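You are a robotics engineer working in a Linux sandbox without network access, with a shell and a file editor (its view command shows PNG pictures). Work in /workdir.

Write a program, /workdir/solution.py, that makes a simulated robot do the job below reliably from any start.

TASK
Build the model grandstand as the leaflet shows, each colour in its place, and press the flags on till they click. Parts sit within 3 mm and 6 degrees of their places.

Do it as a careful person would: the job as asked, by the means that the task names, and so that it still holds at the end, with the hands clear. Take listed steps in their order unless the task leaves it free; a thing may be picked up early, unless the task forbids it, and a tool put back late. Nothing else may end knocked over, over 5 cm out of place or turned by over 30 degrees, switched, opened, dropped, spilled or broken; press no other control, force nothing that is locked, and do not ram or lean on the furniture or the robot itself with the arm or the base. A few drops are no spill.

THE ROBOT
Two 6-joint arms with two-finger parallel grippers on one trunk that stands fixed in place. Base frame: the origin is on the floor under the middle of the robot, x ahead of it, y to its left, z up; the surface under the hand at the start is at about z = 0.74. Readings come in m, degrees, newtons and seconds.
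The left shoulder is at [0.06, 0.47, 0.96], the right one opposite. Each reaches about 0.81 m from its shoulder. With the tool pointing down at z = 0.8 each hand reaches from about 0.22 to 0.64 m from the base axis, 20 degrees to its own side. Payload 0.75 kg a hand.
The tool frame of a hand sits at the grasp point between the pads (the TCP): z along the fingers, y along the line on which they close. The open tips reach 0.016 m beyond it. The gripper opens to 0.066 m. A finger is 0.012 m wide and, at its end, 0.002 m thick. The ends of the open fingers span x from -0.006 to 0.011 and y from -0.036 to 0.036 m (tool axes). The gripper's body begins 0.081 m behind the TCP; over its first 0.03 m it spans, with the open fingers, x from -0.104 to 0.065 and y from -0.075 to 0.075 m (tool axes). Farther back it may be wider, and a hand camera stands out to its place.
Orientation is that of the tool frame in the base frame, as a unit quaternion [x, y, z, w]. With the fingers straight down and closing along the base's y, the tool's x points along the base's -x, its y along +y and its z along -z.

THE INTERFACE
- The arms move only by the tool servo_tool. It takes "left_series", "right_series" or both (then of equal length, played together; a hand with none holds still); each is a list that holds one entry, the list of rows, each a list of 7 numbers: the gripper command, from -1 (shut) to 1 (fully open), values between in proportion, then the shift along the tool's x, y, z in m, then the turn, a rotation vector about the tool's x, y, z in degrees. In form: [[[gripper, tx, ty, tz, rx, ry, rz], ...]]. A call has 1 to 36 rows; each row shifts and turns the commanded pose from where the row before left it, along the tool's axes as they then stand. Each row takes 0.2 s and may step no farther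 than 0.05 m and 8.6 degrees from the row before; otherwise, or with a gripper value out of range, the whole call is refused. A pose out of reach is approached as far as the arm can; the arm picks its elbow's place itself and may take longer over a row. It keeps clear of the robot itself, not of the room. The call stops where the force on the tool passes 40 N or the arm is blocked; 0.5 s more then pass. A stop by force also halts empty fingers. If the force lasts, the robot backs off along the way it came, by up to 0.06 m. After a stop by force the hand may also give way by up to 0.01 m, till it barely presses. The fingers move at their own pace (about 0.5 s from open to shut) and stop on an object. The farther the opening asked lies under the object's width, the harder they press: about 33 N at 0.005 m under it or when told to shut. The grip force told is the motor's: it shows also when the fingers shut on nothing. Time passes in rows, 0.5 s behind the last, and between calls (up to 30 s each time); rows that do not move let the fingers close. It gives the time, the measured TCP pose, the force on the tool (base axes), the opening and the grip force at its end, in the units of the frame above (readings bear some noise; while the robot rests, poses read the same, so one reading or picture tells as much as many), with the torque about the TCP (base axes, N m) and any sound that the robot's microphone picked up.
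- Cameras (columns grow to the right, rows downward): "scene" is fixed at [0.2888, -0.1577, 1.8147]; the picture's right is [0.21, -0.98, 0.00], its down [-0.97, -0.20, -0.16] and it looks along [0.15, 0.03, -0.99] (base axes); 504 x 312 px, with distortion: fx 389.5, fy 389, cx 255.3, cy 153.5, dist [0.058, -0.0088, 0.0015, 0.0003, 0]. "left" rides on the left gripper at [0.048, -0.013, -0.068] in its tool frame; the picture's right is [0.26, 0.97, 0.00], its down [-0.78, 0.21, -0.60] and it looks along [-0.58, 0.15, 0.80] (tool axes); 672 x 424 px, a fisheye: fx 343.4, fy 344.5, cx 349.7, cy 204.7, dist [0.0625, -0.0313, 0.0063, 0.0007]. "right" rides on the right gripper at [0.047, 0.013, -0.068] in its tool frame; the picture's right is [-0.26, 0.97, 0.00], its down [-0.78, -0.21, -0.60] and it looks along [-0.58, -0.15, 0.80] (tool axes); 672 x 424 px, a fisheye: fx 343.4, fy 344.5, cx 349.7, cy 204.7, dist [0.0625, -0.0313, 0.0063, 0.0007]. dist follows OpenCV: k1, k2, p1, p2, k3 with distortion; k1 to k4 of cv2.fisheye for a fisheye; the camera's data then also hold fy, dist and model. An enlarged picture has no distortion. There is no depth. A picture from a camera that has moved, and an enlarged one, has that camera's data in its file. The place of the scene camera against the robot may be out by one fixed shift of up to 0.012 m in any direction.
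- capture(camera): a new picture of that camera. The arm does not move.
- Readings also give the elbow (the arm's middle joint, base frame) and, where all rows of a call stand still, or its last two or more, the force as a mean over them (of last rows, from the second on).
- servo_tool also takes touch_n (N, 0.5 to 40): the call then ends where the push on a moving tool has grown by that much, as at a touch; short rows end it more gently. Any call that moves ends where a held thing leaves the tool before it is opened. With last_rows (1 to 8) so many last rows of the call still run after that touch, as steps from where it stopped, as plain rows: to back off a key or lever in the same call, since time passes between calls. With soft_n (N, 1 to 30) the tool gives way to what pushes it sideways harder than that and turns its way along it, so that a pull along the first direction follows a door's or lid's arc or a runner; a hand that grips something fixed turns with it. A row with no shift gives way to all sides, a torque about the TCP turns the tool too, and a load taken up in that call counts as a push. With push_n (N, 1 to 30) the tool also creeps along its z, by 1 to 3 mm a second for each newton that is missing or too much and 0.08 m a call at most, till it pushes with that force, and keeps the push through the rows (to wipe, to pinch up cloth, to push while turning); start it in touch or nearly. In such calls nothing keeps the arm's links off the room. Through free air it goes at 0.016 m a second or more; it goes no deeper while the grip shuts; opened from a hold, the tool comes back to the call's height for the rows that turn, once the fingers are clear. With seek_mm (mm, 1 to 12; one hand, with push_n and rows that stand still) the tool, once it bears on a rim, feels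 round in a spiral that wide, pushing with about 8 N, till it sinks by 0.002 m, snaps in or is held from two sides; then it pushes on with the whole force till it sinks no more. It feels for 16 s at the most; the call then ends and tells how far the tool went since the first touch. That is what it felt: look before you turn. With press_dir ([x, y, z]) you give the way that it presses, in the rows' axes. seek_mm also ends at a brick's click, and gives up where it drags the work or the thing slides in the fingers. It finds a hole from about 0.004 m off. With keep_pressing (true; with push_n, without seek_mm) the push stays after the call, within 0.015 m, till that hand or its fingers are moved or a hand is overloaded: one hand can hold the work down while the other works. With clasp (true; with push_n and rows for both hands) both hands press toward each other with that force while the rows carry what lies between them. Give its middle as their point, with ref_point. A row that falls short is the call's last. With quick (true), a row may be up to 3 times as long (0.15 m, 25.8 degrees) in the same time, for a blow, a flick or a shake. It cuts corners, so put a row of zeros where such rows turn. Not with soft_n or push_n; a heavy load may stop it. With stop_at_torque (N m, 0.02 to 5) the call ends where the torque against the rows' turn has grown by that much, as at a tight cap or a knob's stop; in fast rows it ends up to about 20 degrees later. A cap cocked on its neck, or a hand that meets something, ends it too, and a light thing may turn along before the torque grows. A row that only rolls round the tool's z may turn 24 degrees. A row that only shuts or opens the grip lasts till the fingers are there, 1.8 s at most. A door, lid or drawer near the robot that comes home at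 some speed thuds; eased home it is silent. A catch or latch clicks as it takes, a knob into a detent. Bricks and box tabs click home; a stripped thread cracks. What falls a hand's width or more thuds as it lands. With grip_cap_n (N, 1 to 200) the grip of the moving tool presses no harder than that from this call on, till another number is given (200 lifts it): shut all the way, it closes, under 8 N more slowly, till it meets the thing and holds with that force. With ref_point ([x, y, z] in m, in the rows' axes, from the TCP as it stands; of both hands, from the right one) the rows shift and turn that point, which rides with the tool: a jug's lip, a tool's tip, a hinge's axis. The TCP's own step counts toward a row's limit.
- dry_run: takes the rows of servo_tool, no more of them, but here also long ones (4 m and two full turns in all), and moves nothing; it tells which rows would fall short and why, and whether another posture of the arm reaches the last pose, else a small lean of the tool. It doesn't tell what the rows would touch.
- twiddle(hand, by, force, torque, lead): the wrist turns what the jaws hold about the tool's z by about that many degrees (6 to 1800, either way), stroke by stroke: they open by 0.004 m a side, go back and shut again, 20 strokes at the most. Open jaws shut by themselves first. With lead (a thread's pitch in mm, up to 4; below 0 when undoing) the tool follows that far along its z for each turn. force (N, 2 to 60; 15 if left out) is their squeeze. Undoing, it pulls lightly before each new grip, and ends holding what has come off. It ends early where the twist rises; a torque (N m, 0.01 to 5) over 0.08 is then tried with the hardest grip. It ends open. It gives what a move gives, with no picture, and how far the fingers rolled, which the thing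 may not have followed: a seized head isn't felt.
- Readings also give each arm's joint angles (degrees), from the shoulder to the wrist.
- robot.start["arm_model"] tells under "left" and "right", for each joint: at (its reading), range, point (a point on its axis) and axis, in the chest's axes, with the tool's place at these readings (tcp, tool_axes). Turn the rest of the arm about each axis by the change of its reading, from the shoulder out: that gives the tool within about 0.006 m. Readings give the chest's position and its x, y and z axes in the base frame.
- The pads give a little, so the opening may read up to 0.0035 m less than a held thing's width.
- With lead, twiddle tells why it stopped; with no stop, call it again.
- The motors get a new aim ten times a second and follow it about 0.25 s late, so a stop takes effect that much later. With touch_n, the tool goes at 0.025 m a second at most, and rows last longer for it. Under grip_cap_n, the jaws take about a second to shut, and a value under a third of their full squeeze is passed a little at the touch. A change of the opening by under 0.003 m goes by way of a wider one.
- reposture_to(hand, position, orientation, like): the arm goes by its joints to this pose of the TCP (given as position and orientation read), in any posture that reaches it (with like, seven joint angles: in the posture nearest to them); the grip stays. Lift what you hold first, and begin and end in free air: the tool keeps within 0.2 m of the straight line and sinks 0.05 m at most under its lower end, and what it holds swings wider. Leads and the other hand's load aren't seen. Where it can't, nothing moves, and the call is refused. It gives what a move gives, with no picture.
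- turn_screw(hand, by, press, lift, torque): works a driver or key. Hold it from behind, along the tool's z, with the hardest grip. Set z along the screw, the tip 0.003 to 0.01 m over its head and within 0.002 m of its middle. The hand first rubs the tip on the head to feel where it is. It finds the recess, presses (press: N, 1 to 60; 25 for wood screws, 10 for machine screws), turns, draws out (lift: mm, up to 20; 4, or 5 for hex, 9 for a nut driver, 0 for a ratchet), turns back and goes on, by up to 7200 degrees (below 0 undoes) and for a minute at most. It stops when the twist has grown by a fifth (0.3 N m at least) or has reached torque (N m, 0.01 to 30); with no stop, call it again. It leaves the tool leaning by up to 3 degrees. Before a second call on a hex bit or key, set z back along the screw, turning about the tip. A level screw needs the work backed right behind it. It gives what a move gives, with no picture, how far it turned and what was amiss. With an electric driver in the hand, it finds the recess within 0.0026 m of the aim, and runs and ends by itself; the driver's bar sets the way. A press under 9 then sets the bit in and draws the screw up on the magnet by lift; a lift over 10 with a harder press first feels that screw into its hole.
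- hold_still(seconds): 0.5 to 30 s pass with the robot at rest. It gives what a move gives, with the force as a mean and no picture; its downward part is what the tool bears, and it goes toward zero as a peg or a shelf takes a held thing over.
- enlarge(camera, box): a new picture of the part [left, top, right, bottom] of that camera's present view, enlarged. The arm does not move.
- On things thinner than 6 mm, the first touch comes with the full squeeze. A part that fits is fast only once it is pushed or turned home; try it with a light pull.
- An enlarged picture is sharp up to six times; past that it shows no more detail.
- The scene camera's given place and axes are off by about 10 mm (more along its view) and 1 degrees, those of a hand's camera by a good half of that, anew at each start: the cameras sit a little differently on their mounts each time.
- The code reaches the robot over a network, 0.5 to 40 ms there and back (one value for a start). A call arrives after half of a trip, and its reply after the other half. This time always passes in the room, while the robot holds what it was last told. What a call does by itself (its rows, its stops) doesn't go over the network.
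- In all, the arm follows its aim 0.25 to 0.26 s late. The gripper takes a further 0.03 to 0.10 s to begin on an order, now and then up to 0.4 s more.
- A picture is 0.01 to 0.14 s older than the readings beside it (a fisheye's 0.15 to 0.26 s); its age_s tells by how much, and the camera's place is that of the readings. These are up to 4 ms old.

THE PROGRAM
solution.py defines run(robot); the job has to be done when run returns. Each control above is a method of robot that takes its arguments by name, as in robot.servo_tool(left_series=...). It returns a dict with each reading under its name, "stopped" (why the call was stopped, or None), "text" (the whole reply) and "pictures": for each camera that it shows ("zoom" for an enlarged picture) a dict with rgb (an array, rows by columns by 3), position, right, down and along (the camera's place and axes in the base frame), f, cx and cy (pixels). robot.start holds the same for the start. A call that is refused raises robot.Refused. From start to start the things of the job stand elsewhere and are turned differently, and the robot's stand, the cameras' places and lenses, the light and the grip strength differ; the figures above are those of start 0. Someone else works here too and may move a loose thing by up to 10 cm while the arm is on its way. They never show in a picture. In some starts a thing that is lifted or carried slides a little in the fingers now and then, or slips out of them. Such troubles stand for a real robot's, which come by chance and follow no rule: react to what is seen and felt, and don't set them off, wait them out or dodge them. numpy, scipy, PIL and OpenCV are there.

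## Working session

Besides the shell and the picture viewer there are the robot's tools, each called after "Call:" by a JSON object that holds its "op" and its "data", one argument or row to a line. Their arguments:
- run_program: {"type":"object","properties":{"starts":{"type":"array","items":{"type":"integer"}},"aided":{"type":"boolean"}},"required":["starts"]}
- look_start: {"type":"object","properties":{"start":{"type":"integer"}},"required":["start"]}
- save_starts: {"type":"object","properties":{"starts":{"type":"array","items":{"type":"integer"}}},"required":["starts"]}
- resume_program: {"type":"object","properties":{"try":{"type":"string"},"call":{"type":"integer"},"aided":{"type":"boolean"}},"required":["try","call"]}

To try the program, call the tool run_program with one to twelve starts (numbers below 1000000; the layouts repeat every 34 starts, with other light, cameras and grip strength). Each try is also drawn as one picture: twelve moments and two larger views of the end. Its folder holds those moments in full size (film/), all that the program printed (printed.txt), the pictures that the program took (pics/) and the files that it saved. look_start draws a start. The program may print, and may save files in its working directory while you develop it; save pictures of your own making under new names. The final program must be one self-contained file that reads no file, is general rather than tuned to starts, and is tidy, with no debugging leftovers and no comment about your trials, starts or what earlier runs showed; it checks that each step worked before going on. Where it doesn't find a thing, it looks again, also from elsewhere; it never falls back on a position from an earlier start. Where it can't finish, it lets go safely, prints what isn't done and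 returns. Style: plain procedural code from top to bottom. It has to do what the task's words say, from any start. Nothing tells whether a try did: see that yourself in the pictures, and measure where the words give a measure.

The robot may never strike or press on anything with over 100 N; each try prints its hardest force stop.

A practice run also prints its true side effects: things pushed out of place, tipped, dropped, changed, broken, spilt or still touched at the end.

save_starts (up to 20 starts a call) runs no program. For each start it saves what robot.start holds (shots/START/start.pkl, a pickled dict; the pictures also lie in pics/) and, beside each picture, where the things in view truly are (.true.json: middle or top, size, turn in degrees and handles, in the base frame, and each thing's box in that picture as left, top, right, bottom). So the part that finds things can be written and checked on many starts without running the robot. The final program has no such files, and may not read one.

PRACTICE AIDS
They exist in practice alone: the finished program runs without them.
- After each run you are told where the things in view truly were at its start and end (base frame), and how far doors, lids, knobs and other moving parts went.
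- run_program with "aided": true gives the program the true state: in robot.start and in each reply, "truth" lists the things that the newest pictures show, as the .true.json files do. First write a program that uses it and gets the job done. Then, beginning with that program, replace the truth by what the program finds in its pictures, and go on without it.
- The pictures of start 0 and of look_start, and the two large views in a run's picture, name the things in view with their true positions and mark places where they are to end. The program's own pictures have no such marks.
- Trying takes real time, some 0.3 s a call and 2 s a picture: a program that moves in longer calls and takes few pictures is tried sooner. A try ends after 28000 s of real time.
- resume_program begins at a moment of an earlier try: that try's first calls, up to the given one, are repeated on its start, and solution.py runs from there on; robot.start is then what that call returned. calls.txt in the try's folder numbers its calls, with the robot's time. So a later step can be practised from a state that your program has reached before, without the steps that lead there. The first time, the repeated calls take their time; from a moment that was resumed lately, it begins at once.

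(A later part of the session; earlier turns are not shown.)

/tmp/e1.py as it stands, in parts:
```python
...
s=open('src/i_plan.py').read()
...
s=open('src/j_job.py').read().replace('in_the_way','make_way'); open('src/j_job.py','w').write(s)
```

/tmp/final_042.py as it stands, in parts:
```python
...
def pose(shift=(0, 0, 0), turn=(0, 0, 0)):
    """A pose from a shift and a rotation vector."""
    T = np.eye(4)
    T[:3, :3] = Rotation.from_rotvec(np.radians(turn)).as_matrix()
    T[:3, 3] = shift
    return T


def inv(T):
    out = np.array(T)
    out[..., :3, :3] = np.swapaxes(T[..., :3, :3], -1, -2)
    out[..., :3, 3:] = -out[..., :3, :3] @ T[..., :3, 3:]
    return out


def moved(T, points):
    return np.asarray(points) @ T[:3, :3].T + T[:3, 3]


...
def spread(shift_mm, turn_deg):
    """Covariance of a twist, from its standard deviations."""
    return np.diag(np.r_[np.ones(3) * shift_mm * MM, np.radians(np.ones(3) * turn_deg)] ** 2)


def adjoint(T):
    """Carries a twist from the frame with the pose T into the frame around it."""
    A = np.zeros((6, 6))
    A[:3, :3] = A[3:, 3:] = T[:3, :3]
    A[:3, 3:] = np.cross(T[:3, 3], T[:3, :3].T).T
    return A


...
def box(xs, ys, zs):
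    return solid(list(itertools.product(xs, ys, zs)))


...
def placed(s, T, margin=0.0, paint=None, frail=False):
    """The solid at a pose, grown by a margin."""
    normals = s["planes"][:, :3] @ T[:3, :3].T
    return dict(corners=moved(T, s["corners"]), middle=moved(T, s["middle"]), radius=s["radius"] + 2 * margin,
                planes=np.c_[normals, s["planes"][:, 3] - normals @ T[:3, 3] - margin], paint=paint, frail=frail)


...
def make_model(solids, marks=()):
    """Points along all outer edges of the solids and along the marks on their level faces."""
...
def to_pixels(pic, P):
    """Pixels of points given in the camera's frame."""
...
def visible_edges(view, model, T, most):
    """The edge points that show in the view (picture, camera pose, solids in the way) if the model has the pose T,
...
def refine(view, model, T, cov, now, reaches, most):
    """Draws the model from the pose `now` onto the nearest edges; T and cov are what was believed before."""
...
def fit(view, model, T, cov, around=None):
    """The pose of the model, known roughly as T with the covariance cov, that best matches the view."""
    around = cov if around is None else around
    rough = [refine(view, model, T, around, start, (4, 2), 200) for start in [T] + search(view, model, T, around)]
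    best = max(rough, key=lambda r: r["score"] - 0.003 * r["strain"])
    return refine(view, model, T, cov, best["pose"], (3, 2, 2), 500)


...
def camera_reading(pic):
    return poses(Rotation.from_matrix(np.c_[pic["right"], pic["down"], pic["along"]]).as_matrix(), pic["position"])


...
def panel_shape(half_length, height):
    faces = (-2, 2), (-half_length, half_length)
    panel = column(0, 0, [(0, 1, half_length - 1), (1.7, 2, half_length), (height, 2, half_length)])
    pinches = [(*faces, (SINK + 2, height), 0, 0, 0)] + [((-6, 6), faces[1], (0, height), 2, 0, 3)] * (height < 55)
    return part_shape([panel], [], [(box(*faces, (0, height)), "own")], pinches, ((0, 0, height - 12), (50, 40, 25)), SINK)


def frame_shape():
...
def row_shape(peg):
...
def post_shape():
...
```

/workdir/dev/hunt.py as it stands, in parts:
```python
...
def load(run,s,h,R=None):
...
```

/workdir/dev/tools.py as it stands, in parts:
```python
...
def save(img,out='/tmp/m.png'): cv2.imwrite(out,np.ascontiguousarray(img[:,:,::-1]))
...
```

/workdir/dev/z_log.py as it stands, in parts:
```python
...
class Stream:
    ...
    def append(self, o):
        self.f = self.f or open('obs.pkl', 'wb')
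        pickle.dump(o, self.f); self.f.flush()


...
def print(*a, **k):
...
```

View /workdir/runs/042_start188/film.png

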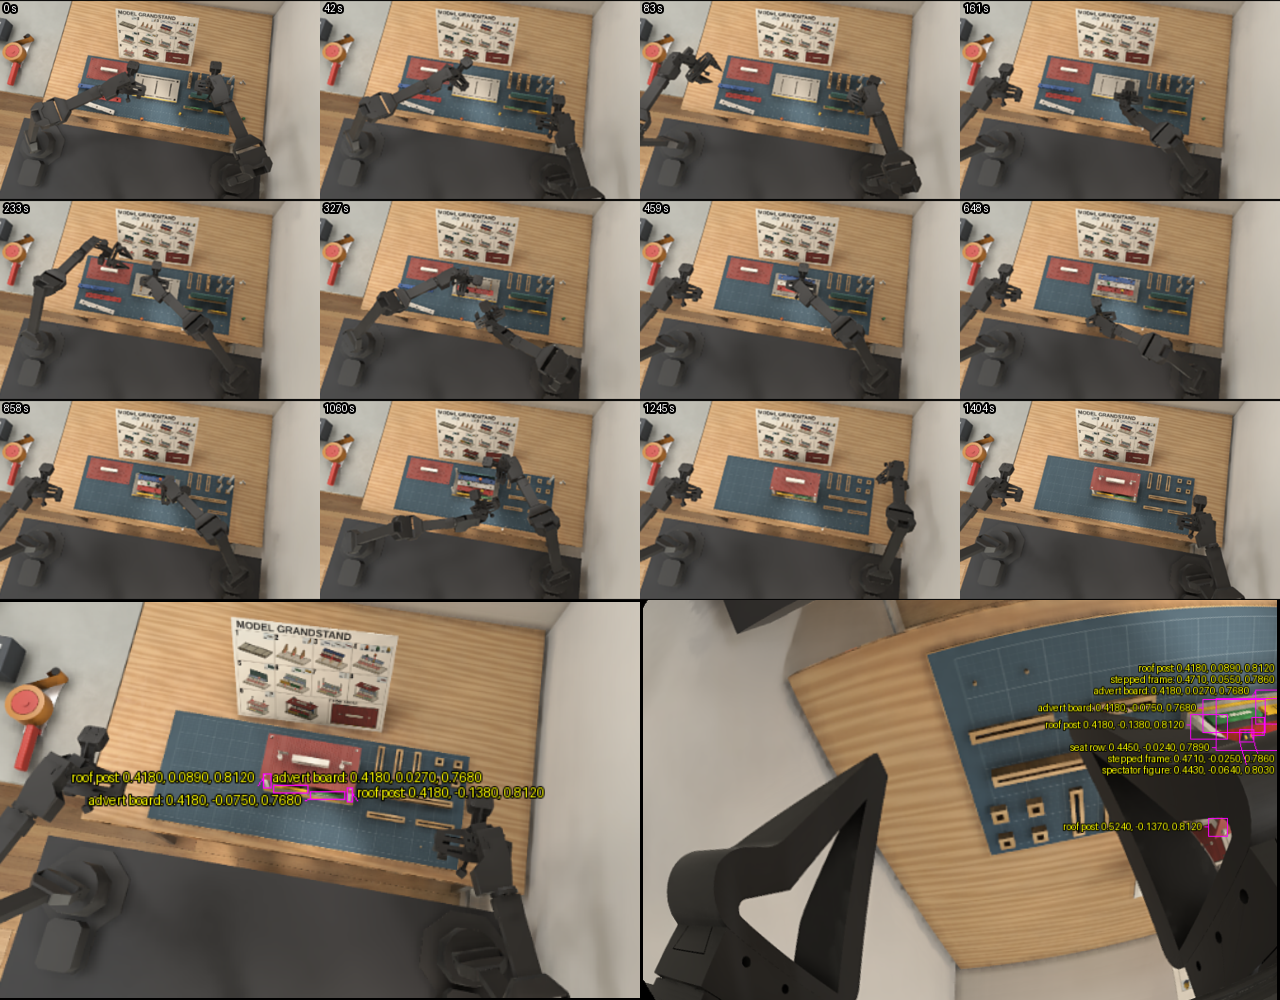

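```bash
cd /workdir && grep -n "^SINK\|SINK =" solution.py; grep -n -A16 "^def panel_shape" solution.py; sed -n 624,634p solution.py; sed -n 2385,2416p solution.py; ls dev | tr '\n' ' '
```

```text
614:SINK = 12
675:def panel_shape(half_length, height):
676-    faces = (-2, 2), (-half_length, half_length)
677-    panel = column(0, 0, [(0, 1, half_length - 1), (1.7, 2, half_length), (height, 2, half_length)])
678-    pinches = [(*faces, (SINK + 2, height), 0, 0, 0)] + [((-6, 6), faces[1], (0, height), 2, 0, 3)] * (height < 55)
679-    return part_shape([panel], [], [(box(*faces, (0, height)), "own")], pinches, ((0, 0, height - 12), (50, 40, 25)), SINK)
680-
681-
682-def frame_shape():
683-    steps = ((-39, 28), (-13, 45), (13, 62))
684-    solids = [column(0, 0, [(0, 37.8, 1.8), (1.7, 39, 3), (28, 39, 3)]),
685-              box((-13, 39), (-3, 3), (28, 45)), box((13, 39), (-3, 3), (45, 62))]
686-    solids += [column(x + 13, 0, [(z, 4, 3), (z + 4.6, 4, 3), (z + 7, 2.4, 1.4)]) for x, z in steps]
687-    bulk = [(box((x, x + 26), (-3, 3), (0, z)), "own") for x, z in steps]
688-    bulk += [(box((x + 9, x + 17), (-3, 3), (z, z + 7)), "own") for x, z in steps]
689-    pinches = [((x, 39), (-3, 3), (SINK + 2, z), 1, 0, 0) for x, z in steps]
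690-    pinches += [((x + 7, x + 19), (-6.5, 6.5), (0, z + 7), 2, 0, 4) for x, z in steps[:2]]
691-    pinches += [((-13, 39), (-6.5, 6.5), (28, 45), 0, 0, 4), ((13, 39), (-6.5, 6.5), (45, 62), 0, 0, 4)]
    return dict(make_model(solids), bulk=solids + pegs, paints=["mat"] + ["wood"] * len(solids[1:] + pegs))


def plate_shape():
    solids = [box((-66, 66), (-126, 126), (MAT, 0))]
    marks = [edge for y in SLOTS for edge in rim(0, y, 0, 39.2, 3.2)] + rim(53, 0, 0, 2.2, 97.2)
    marks += [edge for y in (-51, 51) for edge in rim(-53, y, 0, 2.2, 46.2)]
    marks += [edge for x, y in CORNERS for edge in rim(x, y, 0, 5.2, 5.2)]
    return dict(make_model(solids, marks), bulk=solids, paints=["white"])


        if enters() and goes_home() and (not (for_good and world["pull"]) or draws_plate_near()) or part["clicked"]:
            break
        draw_out(world, arm, sink)
        need(not last, f"the {part['name']} doesn't go in")
        measure()
    upright = over(off_goal(part, goal)[0][:, 2].mean()) @ inv(part["local"])
    let_go(world, arm, upright if shape["hold"][0, 2] > 0.05 else None)
    need(confirm(world, watchers, part, goal) or part["clicked"], f"the {part['name']} doesn't sit right")
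    part.update(known=True, built=for_good)
    assume(world, part, support, part["goal"] if for_good else goal, SNUG)


def review(world):
    """Looks over what shows of the model from the front. A part that no longer sits in its place is to be built
    again, unless the roof shuts it in."""
    roof = world["parts"][-1]["support"]
    hidden, slopes = (("frame", "wall", "blue row"), (25, 15, 35)) if roof["built"] else (("frame",), (50, 35, 65))
    built = [part for part in world["parts"] if part["built"] and not part["clicked"] and not part["name"].endswith(hidden)]
    points = moved(place(world["plate"]), np.array(list(itertools.product((-50, -20, 20), (-100, -40, 40, 100), (25, 70)))) * MM)
    arms = [arm for arm in world["arms"] if go_and_see(world, arm, points, 0.26, slopes)]
    pics = [take_picture(world, arm, points.mean(0), 0.14) for arm in arms]
    for pic in pics:
        observe_kit(world, pic)
    scores = [observe(world, part, pics, spread(3, 6)) for part in built]
    for part, score in zip(built, scores):
        if score is not None and (score < 0.45 or not sits_right(part, part["goal"])):
            part["built"] = confirm(world, [], part, part["goal"])
    for part in roof["after"] if roof["built"] else []:
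        part["steps"] = MOST_STEPS


# ---------------------------------------------------------------- the job
basem.py calib.py cols.py e1.py e2.py e3.py e4.py e5.py e6.py e7.py e8.py ends.py env.py fing2.py fingm.py hunt.py kin0.py lg.sh lib0.py mkdrop.py partm.py plot.py pp.py resume.py sm.sh sub.py t_all.py t_blob.py t_blob2.py t_chain.py t_drift.py t_fp.py t_hunt.py t_hunt2.py t_hunt3.py t_hunt4.py t_ins.py t_jumps.py t_kit.py t_pin.py t_pin2.py t_pin3.py t_plate.py t_release.py t_rows.py t_show.py t_shut.py t_spin.py t_trim.py t_way.py t_weigh.py tools.py v.py x1.py x2.py x3.py x4.py x_drop.py x_move.py x_resume.py z_log.py 
```

```bash
cd /workdir && grep -n -i "click" solution.py | head; grep -n "^def " solution.py | sed -n '/def insert/,$p' | head -60; python - <<'E'
import pickle,glob
for d in sorted(glob.glob('runs/041_start*'))[:1]:
    x=pickle.load(open(d+'/data.pkl','rb'))
    print(type(x), (list(x.keys())[:10] if isinstance(x,dict) else len(x)))
E
ls runs/042_start197/film; grep -n -B1 -A1 "stopp\|left" runs/042_start197/calls.txt | head
```

```text
842:    def add(name, shape, paint, support, goal, stand=None, after=(), clicks=False):
844:                               paint=paint, support=support, goal=pose(np.array(goal) * MM), after=after, clicks=clicks,
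845:                               known=bool(stand), built=False, clicked=False, hints=[], steps=0, lay=np.eye(4), tried=np.eye(4), failed=[]))
863:        add(name + " flag", flag, "white", roof, (0, y, 4), after=[roof], clicks=True)
1230:        if arm["held"] and arm["held"]["clicks"] and re.search("snap|click", reply["text"].partition("heard")[2]):
1231:            arm["held"]["clicked"] = True
1971:    if part["clicks"] and part["support"]["built"]:
1977:    """The places in the model that wait for parts of the same shape, unless those click on."""
1978:    others = [each for each in world["parts"] if each["shape"] is part["shape"] and each is not part and not each["clicks"]]
2091:    for grasps in [grasps_of(shape), slanted_grasps(shape)] + ([pole_grasps(shape)] if part["clicks"] else []):
<class 'tuple'> 4
00_0s.png
01_42s.png
02_110s.png
03_167s.png
04_242s.png
05_341s.png
06_533s.png
07_736s.png
08_909s.png
09_1064s.png
10_1316s.png
11_1463s.png
```

```bash
cd /workdir && f=$(ls shots/*/pics/*scene*.true.json | head -1); python - "$f" <<'E'
import json,sys
x=json.load(open(sys.argv[1]))
x=x if isinstance(x,list) else x.get('things',x)
for t in x:
    if 'wall' in str(t.get('name','')) or 'post' in str(t.get('name','')): print(t)
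E
tail -5 runs/042_start188/calls.txt; tail -4 runs/042_start187/calls.txt; sed -n 1222,1240p solution.py
```

```text
{'name': 'wall panel', 'centre': [0.5, -0.365, 0.796], 'size': [0.194, 0.004, 0.1], 'yaw': -90.0, 'tilt': 0, 'foot_top_z': [0.746, 0.846], 'box': [309, 138, 389, 155]}
{'name': 'roof post', 'centre': [0.565, -0.42, 0.806], 'size': [0.01, 0.01, 0.121], 'yaw': -90.0, 'tilt': 0, 'foot_top_z': [0.746, 0.867], 'box': [365, 123, 380, 136]}
{'name': 'roof post', 'centre': [0.565, -0.472, 0.806], 'size': [0.01, 0.01, 0.121], 'yaw': -90.0, 'tilt': 0, 'foot_top_z': [0.746, 0.867], 'box': [383, 127, 401, 139]}
{'name': 'roof post', 'centre': [0.62, -0.42, 0.806], 'size': [0.01, 0.01, 0.121], 'yaw': -90.0, 'tilt': 0, 'foot_top_z': [0.746, 0.867], 'box': [375, 102, 384, 112]}
{'name': 'roof post', 'centre': [0.62, -0.472, 0.806], 'size': [0.01, 0.01, 0.121], 'yaw': -90.0, 'tilt': 0, 'foot_top_z': [0.746, 0.867], 'box': [386, 106, 404, 120]}
847 1391.0 s servo_tool
848 1391.0 s enlarge
849 1391.1 s enlarge
850 1398.7 s servo_tool
851 1403.7 s servo_tool
828 1390.2 s enlarge
829 1390.2 s enlarge
830 1397.6 s servo_tool
831 1402.0 s servo_tool
            arm["command"] = arm["command"] @ pose(shift, turn)
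    rows += [[arm["grip"], 0, 0, 0, 0, 0, 0]] * still
    for first in range(0, len(rows), 36):
        reply = world["robot"].servo_tool(**{arm["name"] + "_series": [rows[first:first + 36]]})
        for each in world["arms"]:
            note(world, each, reply)
        if reply["stopped"]:
            arm["command"] = arm["reading"]
        if arm["held"] and arm["held"]["clicks"] and re.search("snap|click", reply["text"].partition("heard")[2]):
            arm["held"]["clicked"] = True
        need(not reply["stopped"], f"the {arm['name']} arm was stopped: {reply['stopped']}")
        need(all(each["width"] > 1 * MM for each in world["arms"] if each["held"]), "a part has slipped from the fingers")
    return reply


def drive(world, arm, Ts, free=True):
    """Moves the tool through poses, with commands that make up for the arm's weight and friction.
    A move through free air also corrects each joint's trim and friction, by a Kalman filter of its own."""
    path, start, way, commands = readings_for(arm, Ts), arm["joints"], np.zeros(6), []
```

View /workdir/runs/042_start197/film.png

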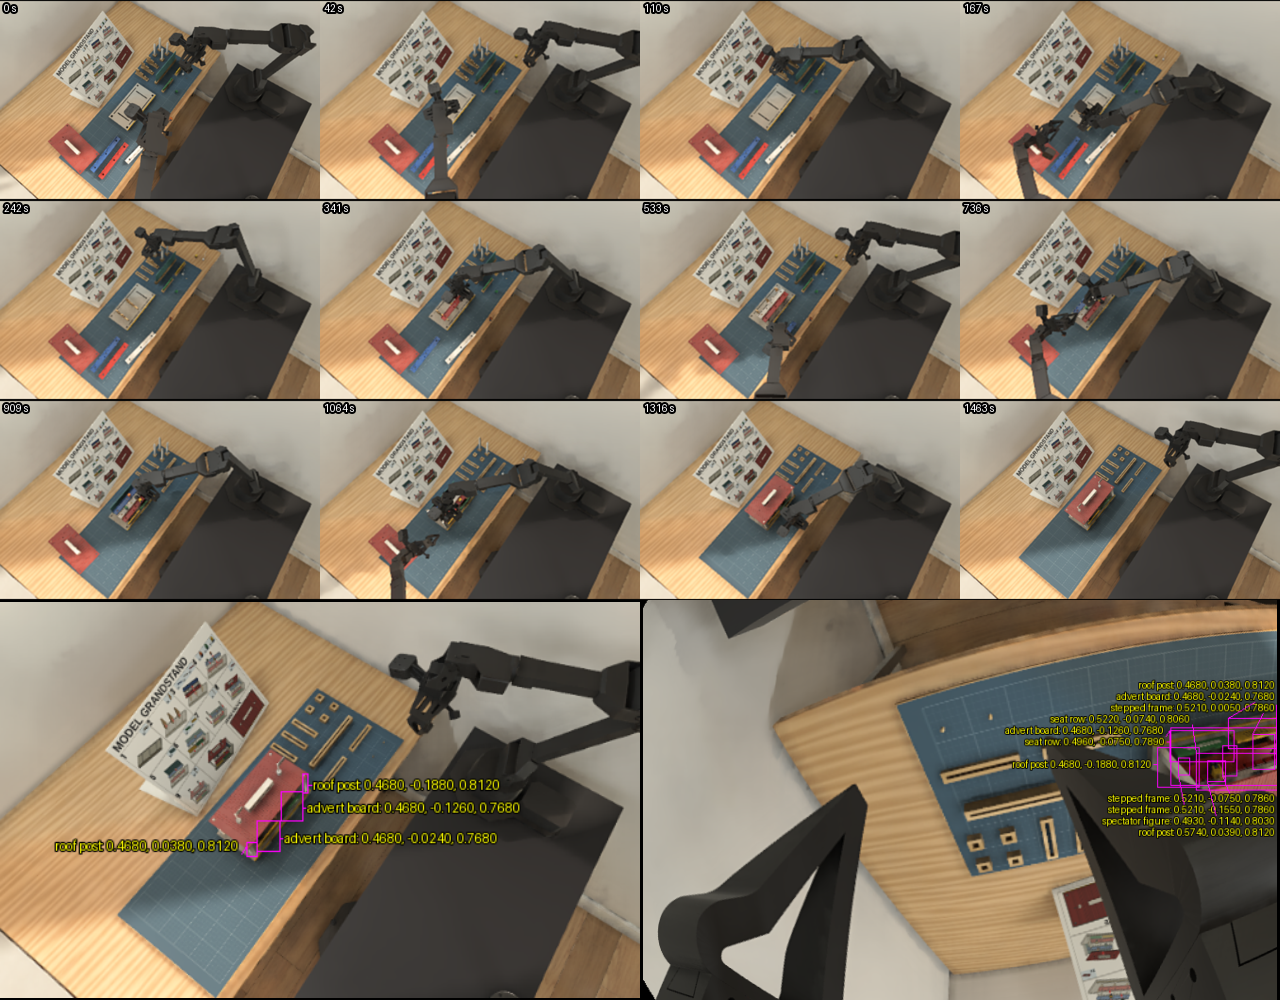

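```bash
cd /workdir && ls runs/042_start188/pics | grep png | tail -60 | tr '\n' ' '; cat runs/042_start188/pics/907_zoom.json; python - <<'E'
import glob,cv2,numpy as np,json,os
fs=sorted(glob.glob('runs/042_start188/pics/*.png'))[-48:]
tiles=[]
for f in fs:
    im=cv2.resize(cv2.imread(f),(210,150))
    cv2.putText(im,os.path.basename(f)[:-4],(2,12),0,0.42,(0,255,255),1)
    tiles.append(im)
cv2.imwrite('/tmp/w.png',np.vstack([np.hstack(tiles[i:i+8]) for i in range(0,48,8)]))
E
```

```text
744_zoom.png 745_zoom.png 747_zoom.png 748_zoom.png 752_zoom.png 753_zoom.png 757_zoom.png 758_zoom.png 762_left.png 765_zoom.png 769_zoom.png 773_zoom.png 774_zoom.png 777_zoom.png 778_zoom.png 781_zoom.png 782_zoom.png 784_zoom.png 785_zoom.png 789_zoom.png 790_zoom.png 794_right.png 795_zoom.png 796_zoom.png 799_zoom.png 812_right.png 813_zoom.png 814_zoom.png 818_zoom.png 821_zoom.png 824_right.png 826_right.png 834_left.png 835_zoom.png 836_zoom.png 840_zoom.png 845_zoom.png 849_zoom.png 850_zoom.png 854_zoom.png 855_zoom.png 858_zoom.png 859_zoom.png 864_zoom.png 865_zoom.png 869_right.png 870_zoom.png 871_zoom.png 874_zoom.png 883_zoom.png 887_zoom.png 888_zoom.png 891_zoom.png 892_zoom.png 894_zoom.png 895_zoom.png 900_zoom.png 901_zoom.png 906_zoom.png 907_zoom.png {"position": [0.239, 0.0263, 0.9116], "right": [0.3584, 0.9238, 0.1352], "down": [0.0893, -0.178, 0.98], "along": [0.9293, -0.3391, -0.1463], "f": 510.6, "cx": 336.3, "cy": 381.6, "age_s": 0.218}
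```

View /tmp/w.png

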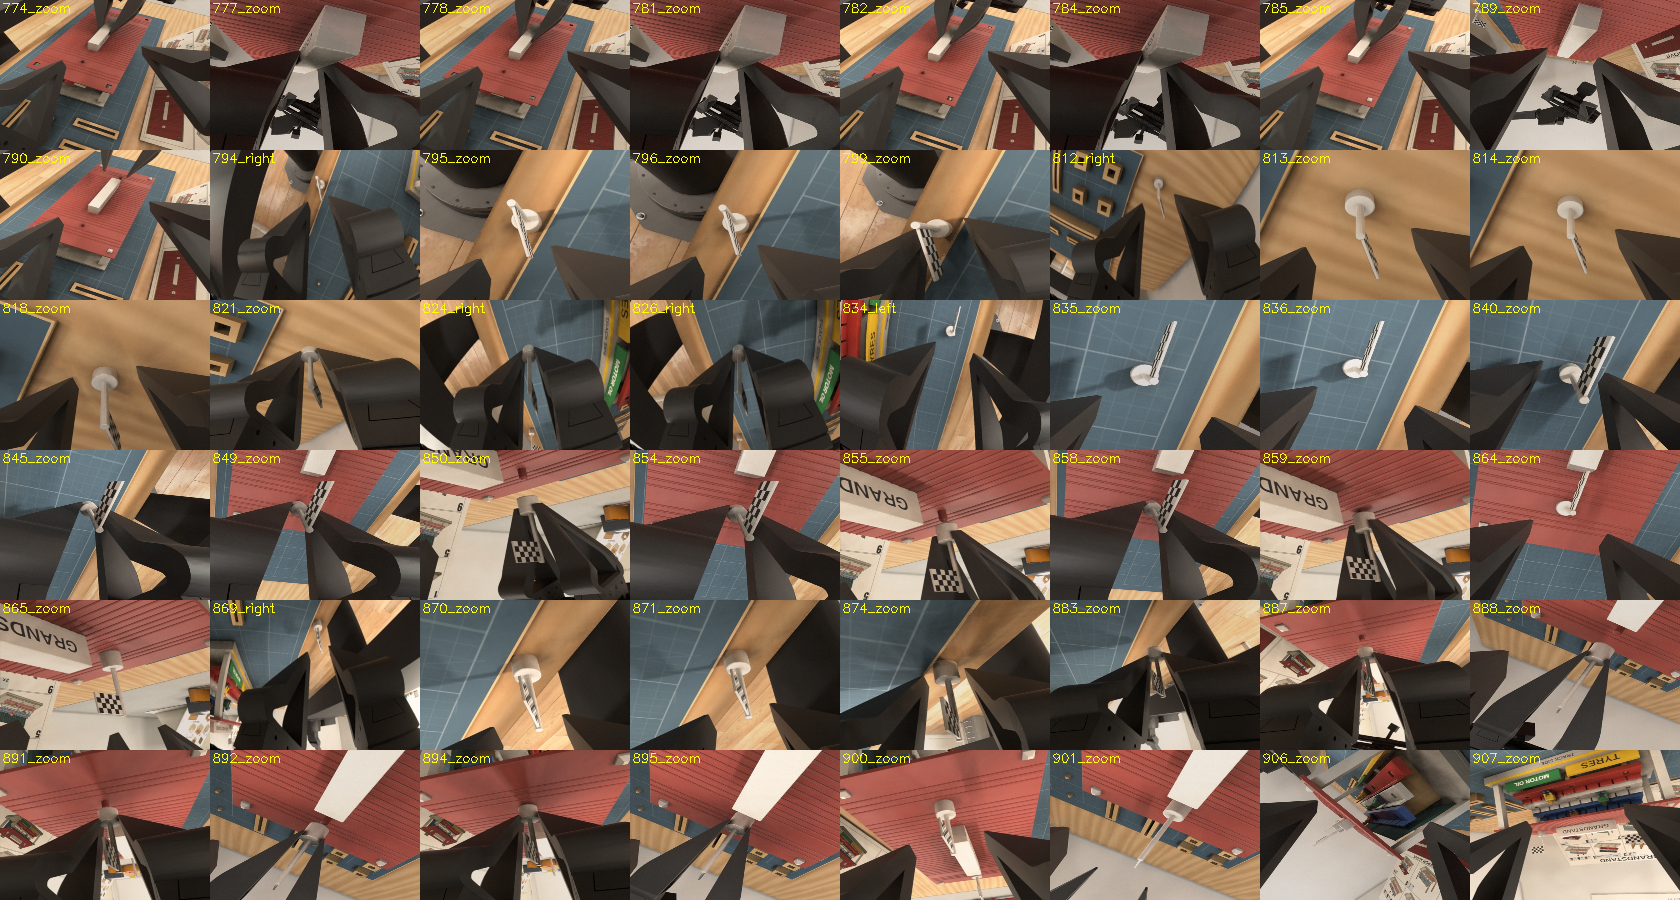

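```bash
cd /workdir && python - <<'E'
import glob,cv2,numpy as np,json,os
fs=sorted(glob.glob('runs/042_start188/pics/*.png'))[-104:-48]
tiles=[]
for f in fs:
    im=cv2.resize(cv2.imread(f),(210,150))
    cv2.putText(im,os.path.basename(f)[:-4],(2,12),0,0.42,(0,255,255),1)
    tiles.append(im)
cv2.imwrite('/tmp/w.png',np.vstack([np.hstack(tiles[i:i+8]) for i in range(0,56,8)]))
E
grep -n -A32 "^def observe(" solution.py | head -60; grep -n -A22 "^def take_picture" solution.py
```

```text
1031:def observe(world, thing, pics, doubt=None):
1032-    """Measures a thing in pictures. Gives how well it fits, from 0 to 1, or None where too little of it shows."""
1033-    results = weigh(world, [(thing, pic) for pic in pics], [] if doubt is None else [[(thing, doubt)]])
1034-    return np.mean([result["score"] for result in results]) if results else None
1035-
1036-
1037-def find_plate(world, pic):
1038-    """Searches a picture for the base plate all around its believed place, in case it has been pushed far."""
1039-    plate, doubt = world["plate"], spread((12, 12, 2), (0.6, 0.6, 5))
1040-    view, steps = view_of(world, pic, plate), np.linspace(-0.09, 0.09, 7)
1041-    fits = [fit(view, plate["shape"], place(plate) @ pose((x, y, 0)), doubt) for x in steps for y in steps]
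1042-    best = max(fits, key=lambda result: explained(view, plate["shape"], result["pose"]))
1043-    if best["score"] > 0.6 and best["count"] > 200:
1044-        flat = twist_of(inv(place(world["kit"])) @ best["pose"]) * (1, 1, 0, 0, 0, 1)
1045-        assume(world, plate, world["kit"], from_twist(flat), spread((3, 3, 0), (0, 0, 1)))
1046-        observe(world, plate, [pic])
1047-
1048-
1049-def observe_kit(world, pic, *built):
1050-    """Measures the base plate, the mat and some built parts, first the one that shows most. The plate may have slid."""
1051-    plate, hand = world["plate"], (pic["camera"]["parent"], spread(5, 1.2))
1052-    things = sorted((plate, world["kit"], *built),
1053-                    key=lambda thing: -len(visible_edges(view_of(world, pic, thing), thing["shape"], place(thing), 500)[0]))
1054-    results = weigh(world, [(thing, pic) for thing in things], [[hand], [hand, (plate, spread((7, 7, 0), (0, 0, 2)))]])
1055-    if any(result["thing"] is plate and result["count"] > 200 and result["score"] < 0.33 for result in results):
1056-        find_plate(world, take_picture(world, pic["camera"]["parent"]["parent"]))
1057-
1058-
1059-def observe_fingers(world, arm, pic):
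1060-    """Finds the camera's place on the hand from the outline of the open fingers."""
1061-    hand, camera = arm["hand"], arm["camera"]
1062-    H = relative(world, hand, camera)
1063-    prior = H @ world["cov"] @ H.T + spread((0.7, 0.2, 0.7), 0.2)
919:def take_picture(world, arm, point=None, half=None):
920-    """A picture by the arm's camera: whole, or enlarged to about `half` on all sides of a point."""
921-    if point is None:
922-        pic = world["robot"].capture(camera=arm["name"])["pictures"][arm["name"]]
923-    else:
924-        whole, P = world["robot"].start["pictures"][arm["name"]], moved(inv(place(arm["camera"])), point)
925-        size = np.array(whole["rgb"].shape[1::-1])
926-        half = np.clip(half / norm(P) * whole["f"], 45, size[1] / 2 - 1)
927-        middle = np.clip(to_pixels(whole, P), half, size - half)
928-        frame = [int(v) for v in np.r_[middle - half, middle + half]]
929-        pic = world["robot"].enlarge(camera=arm["name"], box=frame)["pictures"]["zoom"]
930-    return dict(pic, camera=arm["camera"])
931-
932-
933-def view_of(world, pic, thing):
934-    """The picture, its camera's pose, and what may hide the thing in it."""
935-    blockers = standing(world, obstacles(world, thing)) if world["kit"]["known"] else []
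936-    for arm in world["arms"]:
937-        if pic["camera"] is arm["camera"]:
938-            blockers += gripper_solids(place(arm["hand"]), arm["width"], 0.7 * MM)[:8]
939-        else:
940-            blockers += arm_solids(world, arm, place(arm["hand"]), 1.5 * MM)
941-    return pic, place(pic["camera"]), blockers
```

View /tmp/w.png

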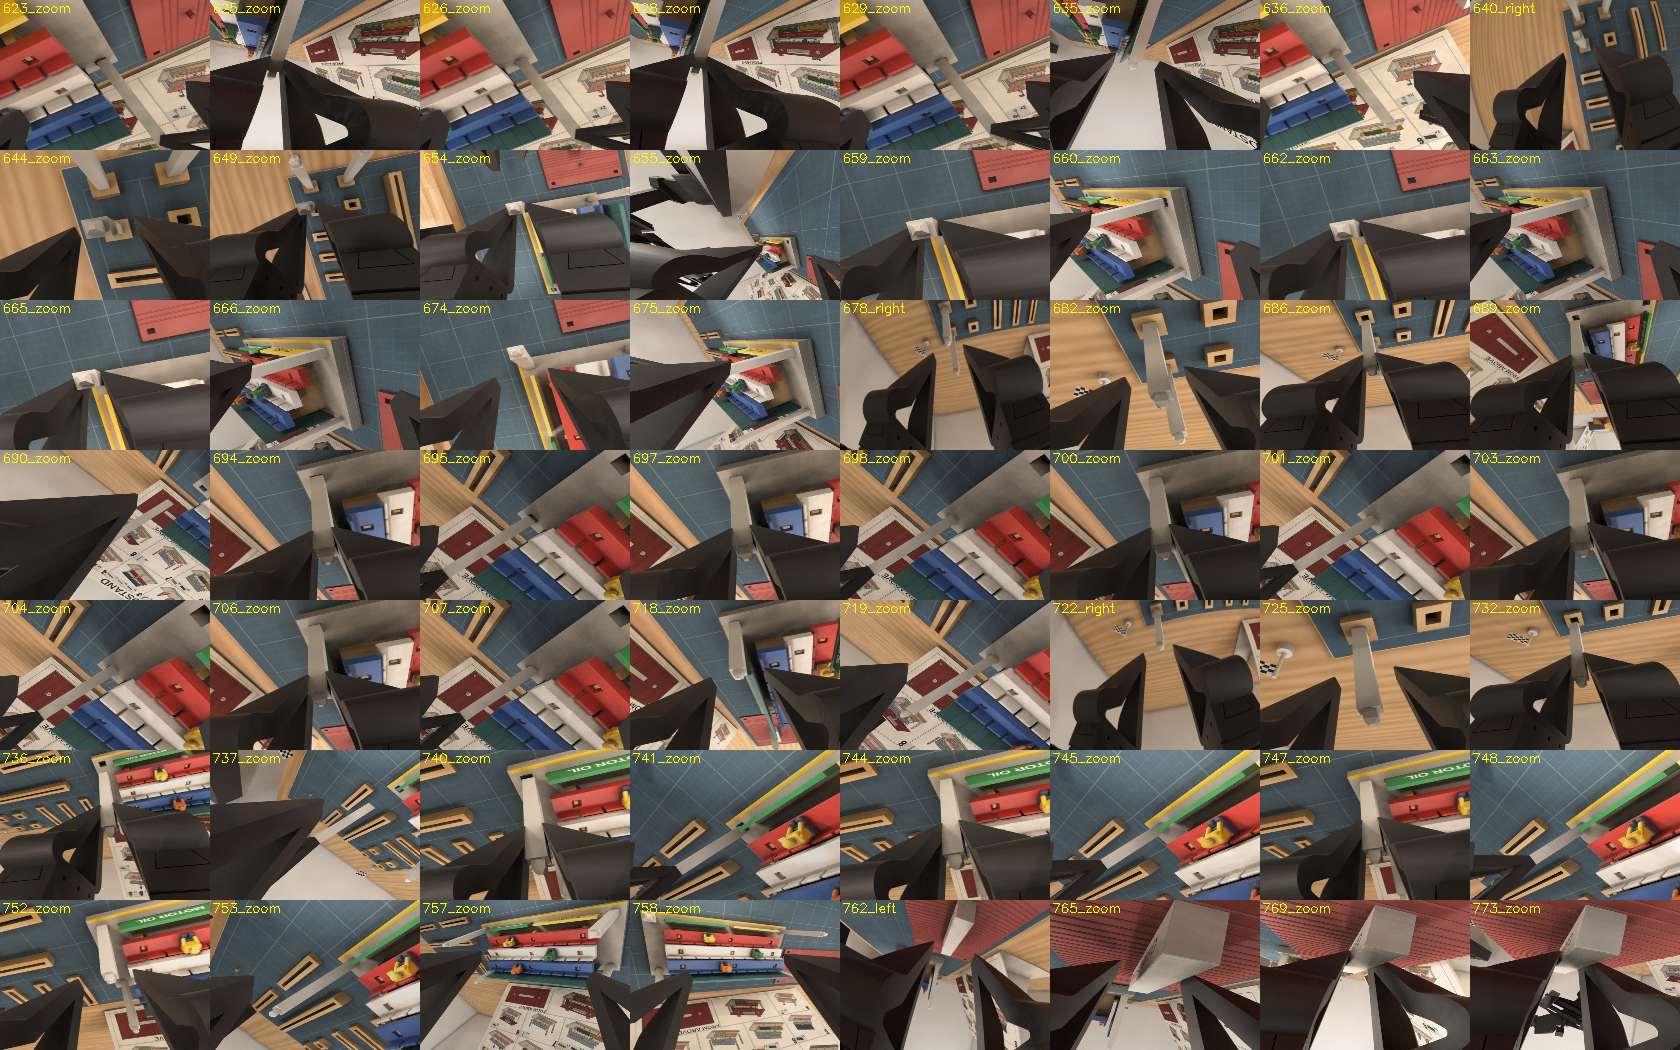

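```bash
cd /workdir && grep -n -A48 "^def fit(" solution.py; grep -n -A14 "^def make_model" solution.py; sed -n 826,868p solution.py; grep -n -A6 "^def spread\|^def pose(\|^def standing\|^def obstacles" solution.py; grep -n -A16 "^def visible_edges" solution.py; grep -n "^MAT\|MAT =\|MAT," solution.py | head -3
```

```text
449:def fit(view, model, T, cov, around=None):
450-    """The pose of the model, known roughly as T with the covariance cov, that best matches the view."""
451-    around = cov if around is None else around
452-    rough = [refine(view, model, T, around, start, (4, 2), 200) for start in [T] + search(view, model, T, around)]
453-    best = max(rough, key=lambda r: r["score"] - 0.003 * r["strain"])
454-    return refine(view, model, T, cov, best["pose"], (3, 2, 2), 500)
455-
456-
457-# ---------------------------------------------------------------- the arms
458-
459-def about(axis, degrees):
460-    """Rotation matrices about the x, y or z axis (0, 1, 2)."""
461-    angle = np.radians(degrees)
462-    R = np.zeros(np.shape(angle) + (3, 3))
463-    i, j = (axis + 1) % 3, (axis + 2) % 3
464-    R[..., axis, axis] = 1
465-    R[..., i, i] = R[..., j, j] = np.cos(angle)
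466-    R[..., j, i], R[..., i, j] = np.sin(angle), -np.sin(angle)
467-    return R
468-
469-
470-def poses(rotations, shifts):
471-    T = np.zeros(np.broadcast_shapes(rotations.shape[:-2], np.shape(shifts)[:-1]) + (4, 4))
472-    T[..., :3, :3], T[..., :3, 3], T[..., 3, 3] = rotations, shifts, 1
473-    return T
474-
475-
476-def tool_reading(reply, name):
477-    return poses(Rotation.from_quat(reply[name + "_orientation"]).as_matrix(), reply[name + "_position"])
478-
479-
480-def camera_reading(pic):
481-    return poses(Rotation.from_matrix(np.c_[pic["right"], pic["down"], pic["along"]]).as_matrix(), pic["position"])
482-
483-
484-def arm_build(start, name):
485-    """The lengths and limits of an arm."""
486-    model = start["arm_model"][name]
487-    points = np.array(model["point"] + [model["tcp"]])
488-    upper = points[3] - points[1]
489-    outward = np.cross(model["axis"][1], UP)
490-    return dict(name=name, side=model["axis"][0][2], shoulder=points[1] + start["chest position"],
491-                upper=norm(upper), bend=np.degrees(np.arctan2(upper @ outward, upper[2])) - model["at"][1],
492-                fore=norm(points[5] - points[3]), stem=norm(points[7] - points[5]),
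493-                limits=np.delete(model["range"], 2, axis=0))
494-
495-
496-def forward(arm, q):
497-    """Tool poses, elbows, wrists and the axes of the four loaded joints, for joint angles."""
190:def make_model(solids, marks=()):
191-    """Points along all outer edges of the solids and along the marks on their level faces."""
192-    lines = [(a, b, n1, n2, np.zeros(3), i) for i, s in enumerate(solids) for a, b, n1, n2 in s["edges"]]
193-    lines += [(a, b, facing, facing, dark, -1) for a, b, facing, dark in marks]
194-    rows = []
195-    for a, b, n1, n2, dark, owner in lines:
196-        count = max(1, round(min(norm(b - a) / MM * 1.5, 4 * np.sqrt(norm(b - a) / MM))))
197-        for t in (np.arange(count) + 0.5) / count:
198-            rows.append(np.r_[a + t * (b - a), unit(b - a), n1, n2, dark, owner, norm(b - a) / count])
199-    rows = np.array(rows)
200-    keep = np.ones(len(rows), bool)
201-    for i, s in enumerate(solids):
202-        others = (rows[:, 15] != i) & (rows[:, 15] >= 0)
203-        for n in (rows[:, 6:9], rows[:, 9:12]):
204-            keep &= ~(others & (depth_in(s, rows[:, :3] + n * 0.05 * MM) > -0.01 * MM))
    cov = np.diag(np.r_[[0.005] * 3, 1.0, 1.5, 1.5, 2.5, 2.5, 4, [0.7] * 4] ** 2)
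    arm = add_thing(world, None, tool_reading(start, name), cov, errors=np.zeros(13), grip=1.0, held=None, grasp=None,
                    **arm_build(start, name))
    arm["lag"], arm["lag doubt"] = np.c_[np.zeros(6), FRICTION], np.array([np.diag([0.1, 0.2 * f]) ** 2 for f in FRICTION])
    mount = inv(tool_reading(start, name)) @ camera_reading(start["pictures"][name])
    arm["hand"] = add_thing(world, arm, np.eye(4), WOBBLE)
    arm["camera"] = add_thing(world, arm["hand"], mount, spread((4, 4, 8), 0.6), white=np.array([0.04, -0.09, 5.1]))
    note(world, arm, start)
    arm["command"] = forward(arm, arm["joints"] + droop(arm, arm["joints"]))[0]
    return arm


def add_parts(world):
    """The parts in the leaflet's order, each with its place, and with its stand where it has one."""
    plate, parts = world["plate"], []

    def add(name, shape, paint, support, goal, stand=None, after=(), clicks=False):
        parts.append(add_thing(world, world["kit"], pose(np.r_[stand or (0, 0), MAT] * MM), spread(0.3, 1), name=name, shape=shape,
                               paint=paint, support=support, goal=pose(np.array(goal) * MM), after=after, clicks=clicks,
                               known=bool(stand), built=False, clicked=False, hints=[], steps=0, lay=np.eye(4), tried=np.eye(4), failed=[]))
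        return parts[-1]

    frame, figure, board, post, flag = frame_shape(), figure_shape(), panel_shape(46, 32), post_shape(), flag_shape()
    for y, stand, name in zip(SLOTS[::-1], FRAME_STANDS, ("left", "middle", "right")):
        add(name + " frame", frame, "wood", plate, (0, y, -SINK), stand)
    pegs = (-40, 40, -20)
    rows = [add(paint + " row", row_shape(pegs[k]), paint, plate, (26 * k - 26, 0, 28 + 17 * k - SINK), after=parts[:3])
            for k, paint in enumerate(("red", "white", "blue"))]
    for row, peg, paint in zip(rows, pegs, ("yellow", "green", "orange")):
        add(paint + " figure", figure, paint, row, (0, peg, 9), after=[row])
    add("wall", panel_shape(97, 100), "teal", plate, (53, 0, -SINK), WALL_STAND)
    for paint, y, stand in zip(("yellow", "green"), (51, -51), BOARD_STANDS):
        add(paint + " board", board, paint, plate, (-53, y, -SINK), stand)
    for corner, stand, name in zip(CORNERS, POST_STANDS, ("back left", "front left", "back right", "front right")):
        add(name + " post", post, "white", plate, (*corner, -SINK), stand)
    roof = add("roof", roof_shape(), "red", plate, (0, 0, 112 - SINK), after=parts[:])
    for y, name in ((81, "left"), (-81, "right")):
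        add(name + " flag", flag, "white", roof, (0, y, 4), after=[roof], clicks=True)
    return parts


def make_world(robot):
    world = dict(robot=robot, cov=np.zeros((0, 0)), things=[], pull=0.0, room=room_solids(),
26:def pose(shift=(0, 0, 0), turn=(0, 0, 0)):
27-    """A pose from a shift and a rotation vector."""
28-    T = np.eye(4)
29-    T[:3, :3] = Rotation.from_rotvec(np.radians(turn)).as_matrix()
30-    T[:3, 3] = shift
31-    return T
32-
--
78:def spread(shift_mm, turn_deg):
79-    """Covariance of a twist, from its standard deviations."""
80-    return np.diag(np.r_[np.ones(3) * shift_mm * MM, np.radians(np.ones(3) * turn_deg)] ** 2)
81-
82-
83-def adjoint(T):
84-    """Carries a twist from the frame with the pose T into the frame around it."""
--
799:def spread_about(frame, shift_mm, turn_deg):
800-    """The covariance of a thing's twist, from standard deviations in a frame that has a pose in the thing's."""
801-    return adjoint(frame) @ spread(shift_mm, turn_deg) @ adjoint(frame).T
802-
803-
804-def locate(arm):
805-    """Sets the arm's pose, and how it depends on the arm's errors, from the joint readings."""
--
898:def obstacles(world, *without):
899-    """All that is known to stand around, the arms apart."""
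900-    if not world["kit"]["known"]:
901-        return [world["trunk"], box((150, 900), (-700, 700), (700, 880))]
902-    solids = [placed(world["trunk"], np.eye(4))] + [placed(s, place(world["kit"]), 0, paint) for s, paint in zip(world["room"], ("wood", "any"))]
903-    for thing in [world["kit"], world["plate"], world["leaflet"]] + world["parts"]:
904-        if thing["known"] and not any(thing is other for other in without):
--
911:def standing(world, solids):
912-    """Those of the solids that rise above the mat."""
913-    floor = place(world["kit"])[2, 3] + (MAT + 2) * MM
914-    return [s for s in solids if s["corners"][:, 2].max() > floor]
915-
916-
917-# ---------------------------------------------------------------- looking
--
944:def spread_in(world, thing, camera):
945-    """How the thing's twist against a camera depends on the errors, and its covariance."""
946-    H = relative(world, thing, camera)
947-    return H, H @ world["cov"] @ H.T + spread(0.04, 0.02)
948-
949-
950-def match(world, thing, pic, around=None):
322:def visible_edges(view, model, T, most):
323-    """The edge points that show in the view (picture, camera pose, solids in the way) if the model has the pose T,
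324-    which of them lie on its contour, and the length of edge that each stands for."""
325-    pic, camera, blockers = view
326-    eye = moved(inv(T), camera[:3, 3])
327-    to_eye = unit(eye - model["at"])
328-    f1, f2 = np.sum(to_eye * model["n1"], 1), np.sum(to_eye * model["n2"], 1)
329-    contour = (f1 > 0) != (f2 > 0)
330-    P = moved(inv(camera) @ T, model["at"])
331-    shows = contour | (model["crease"] & (np.minimum(f1, f2) > 0.12))
332-    shows &= (P[:, 2] > 0.01) & in_picture(pic, to_pixels(pic, P), 3) & (np.abs(np.sum(to_eye * model["way"], 1)) < 0.97)
333-    ids, thinning = thinned(np.flatnonzero(shows), 3 * most)
334-    ids = ids[~shaded(model["solids"], eye, model["at"][ids], -0.1 * MM)]
335-    ids = ids[~shaded(blockers, camera[:3, 3], moved(T, model["at"][ids] + 1.5 * MM * to_eye[ids]))]
336-    ids, further = thinned(ids, most)
337-    return ids, contour[ids], model["length"][ids] * thinning * further
338-
607:MAT, TABLE = -17.7, -23.7
622:    solids += [column(*at, [(z, half_x, half_y) for z in (MAT, MAT + height)]) for at, half_x, half_y, height in stands]
623:    pegs = [column(-145, y, [(MAT, 4, 4), (MAT + 9, 4, 4)]) for y in (-324, -384)]
```

```bash
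cd /workdir && cat > /tmp/wall.py <<'E'
import sys,json,importlib.util,numpy as np
from PIL import Image, ImageDraw
spec=importlib.util.spec_from_file_location('s','/tmp/final_042.py'); s=importlib.util.module_from_spec(spec); spec.loader.exec_module(s)
MM=s.MM
run,xy=sys.argv[1],[float(v) for v in sys.argv[2].split(',')]
P=lambda *v:s.pose(np.array(v,float)*MM)
solids=[s.box((-66,66),(-126,126),(s.MAT,0))]
for k,peg in enumerate((-40,40,-20)):
    solids+=[s.placed(b,P(26*k-26,0,16+17*k)) for b in s.row_shape(peg)['solids']]
for y in s.SLOTS: solids+=[s.placed(b,P(0,y,-12)) for b in s.frame_shape()['solids']]
posts=[s.placed(b,P(*c,-12)) for c in s.CORNERS for b in s.post_shape()['solids']]
boards=[s.placed(b,P(-53,y,-12)) for y in (51,-51) for b in s.panel_shape(46,32)['solids']]
ref=s.make_model(solids+boards); wall=s.panel_shape(97,100)
T0=s.pose((xy[0],xy[1],0.764)); out=[]
for n in sys.argv[3:]:
    pic=json.load(open(f'{run}/pics/{n}_zoom.json')); pic['rgb']=np.array(Image.open(f'{run}/pics/{n}_zoom.png').convert('RGB'))
    cam=s.camera_reading(pic)
    best=None
    for rx in (-4,0,4):
      for ry in (-4,0,4):
        c=cam@s.pose((0,0,0),(rx,ry,0))
        A=s.adjoint(s.inv(T0)@c); cov=A@s.spread(5,2)@A.T
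        try: r=s.fit((pic,c,[]),ref,T0,cov)
        except Exception as e: continue
        if best is None or r['score']>best[0]['score']: best=(r,c)
    r,c=best; T=r['pose']
    bl=[s.placed(b,T) for b in solids+boards+posts]
    r2=s.refine((pic,c,[s.placed(b,T) for b in posts]+[s.placed(b,T@P(53,0,-12)) for b in wall['solids']]),ref,T,s.spread(2,1),T,(3,2,2),900); T=r2['pose']
    bl=[s.placed(b,T) for b in solids+boards+posts]
    G=T@P(53,0,-12); A=s.adjoint(P(0,0,6)); cov=A@s.spread((0.15,0.2,0.1),(0.05,3,0.1))@A.T
    w=s.fit((pic,c,bl),wall,G,cov); D=s.inv(G)@w['pose']
    mid=s.moved(D,np.array([0,0,0.05]))-[0,0,0.05]
    print(n,'ref %.2f'%r2['score'],'wall %.2f'%w['score'],w['count'],'middle mm',np.round(mid/MM,2),'lean deg %.2f'%np.degrees(np.arcsin(D[0,2])))
    im=Image.fromarray(pic['rgb']); d=ImageDraw.Draw(im)
    for m,TT,col,b in ((ref,T,'lime',[]),(wall,w['pose'],'magenta',bl)):
        ids=s.visible_edges((pic,c,b),m,TT,900)[0]
        for u,v in s.to_pixels(pic,s.moved(s.inv(c)@TT,m['at'][ids])): d.point((u,v),col)
    out.append(np.array(im.resize((800,800))))
Image.fromarray(np.hstack(out)).save('/tmp/w.png')
E
timeout 200 python /tmp/wall.py runs/042_start188 0.471,-0.0245 757 758
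```

```text
Traceback (most recent call last):
  File "/tmp/wall.py", line 13, in <module>
    ref=s.make_model(solids+boards); wall=s.panel_shape(97,100)
  File "/tmp/final_042.py", line 192, in make_model
    lines = [(a, b, n1, n2, np.zeros(3), i) for i, s in enumerate(solids) for a, b, n1, n2 in s["edges"]]
                                                                                              ~^^^^^^^^^
KeyError: 'edges'
```

```bash
cd /workdir && grep -n -A8 "^def placed" solution.py; python - <<'E'
t=open('/tmp/wall.py').read()
t=t.replace("solids=[s.box(","""def PL(b,T):
    o=s.placed(b,T); R=T[:3,:3]
    o['edges']=[(s.moved(T,a),s.moved(T,c),R@n1,R@n2) for a,c,n1,n2 in b['edges']]
    return o
solids=[s.box(""",1).replace("s.placed(b,P(","PL(b,P(")
open('/tmp/wall.py','w').write(t)
E
timeout 200 python /tmp/wall.py runs/042_start188 0.471,-0.0245 757 758
```

```text
149:def placed(s, T, margin=0.0, paint=None, frail=False):
150-    """The solid at a pose, grown by a margin."""
151-    normals = s["planes"][:, :3] @ T[:3, :3].T
152-    return dict(corners=moved(T, s["corners"]), middle=moved(T, s["middle"]), radius=s["radius"] + 2 * margin,
153-                planes=np.c_[normals, s["planes"][:, 3] - normals @ T[:3, 3] - margin], paint=paint, frail=frail)
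154-
155-
156-def skin_of(s, step):
157-    """Points all over the solid's surface, corners first, about a step apart."""
757 ref 0.60 wall 0.68 209 middle mm [-2.74  0.13 -0.07] lean deg -3.58
758 ref 0.64 wall 0.62 159 middle mm [-2.89  0.13 -0.06] lean deg -3.72
```

```bash
cd /workdir && cp /tmp/w.png /tmp/w188.png && python - <<'E'
import glob,json,cv2,numpy as np,os
tiles=[]
for st in (187,196,199):
    fs=sorted(glob.glob(f'runs/042_start{st}/pics/*_zoom.png'),key=lambda f:int(os.path.basename(f).split('_')[0]))
    js=[json.load(open(f[:-4]+'.json')) for f in fs]
    n=len(fs); row=[]
    def green(f):
        im=cv2.imread(f); h=cv2.cvtColor(im,cv2.COLOR_BGR2HSV)
        m=lambda lo,hi:((h[...,0]>=lo)&(h[...,0]<=hi)&(h[...,1]>120)&(h[...,2]>40)).mean()
        return min(m(50,80)*4,m(105,120),m(22,32)*2)
    c=[i for i in range(int(n*0.78),int(n*0.95)) if js[i]['position'][0]<0.42 and js[i]['position'][2]>0.93 and js[i]['f']<900]
    c=sorted(sorted(c,key=lambda i:-green(fs[i]))[:4])
    for i in c:
        im=cv2.resize(cv2.imread(fs[i]),(420,420)); cv2.putText(im,f'{st} '+os.path.basename(fs[i])[:-4],(2,16),0,0.6,(0,255,255),2); row.append(im)
    row+=[np.zeros((420,420,3),np.uint8)]*(4-len(row)); tiles.append(np.hstack(row))
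cv2.imwrite('/tmp/g.png',np.vstack(tiles))
E
```

```text
(no output)
```

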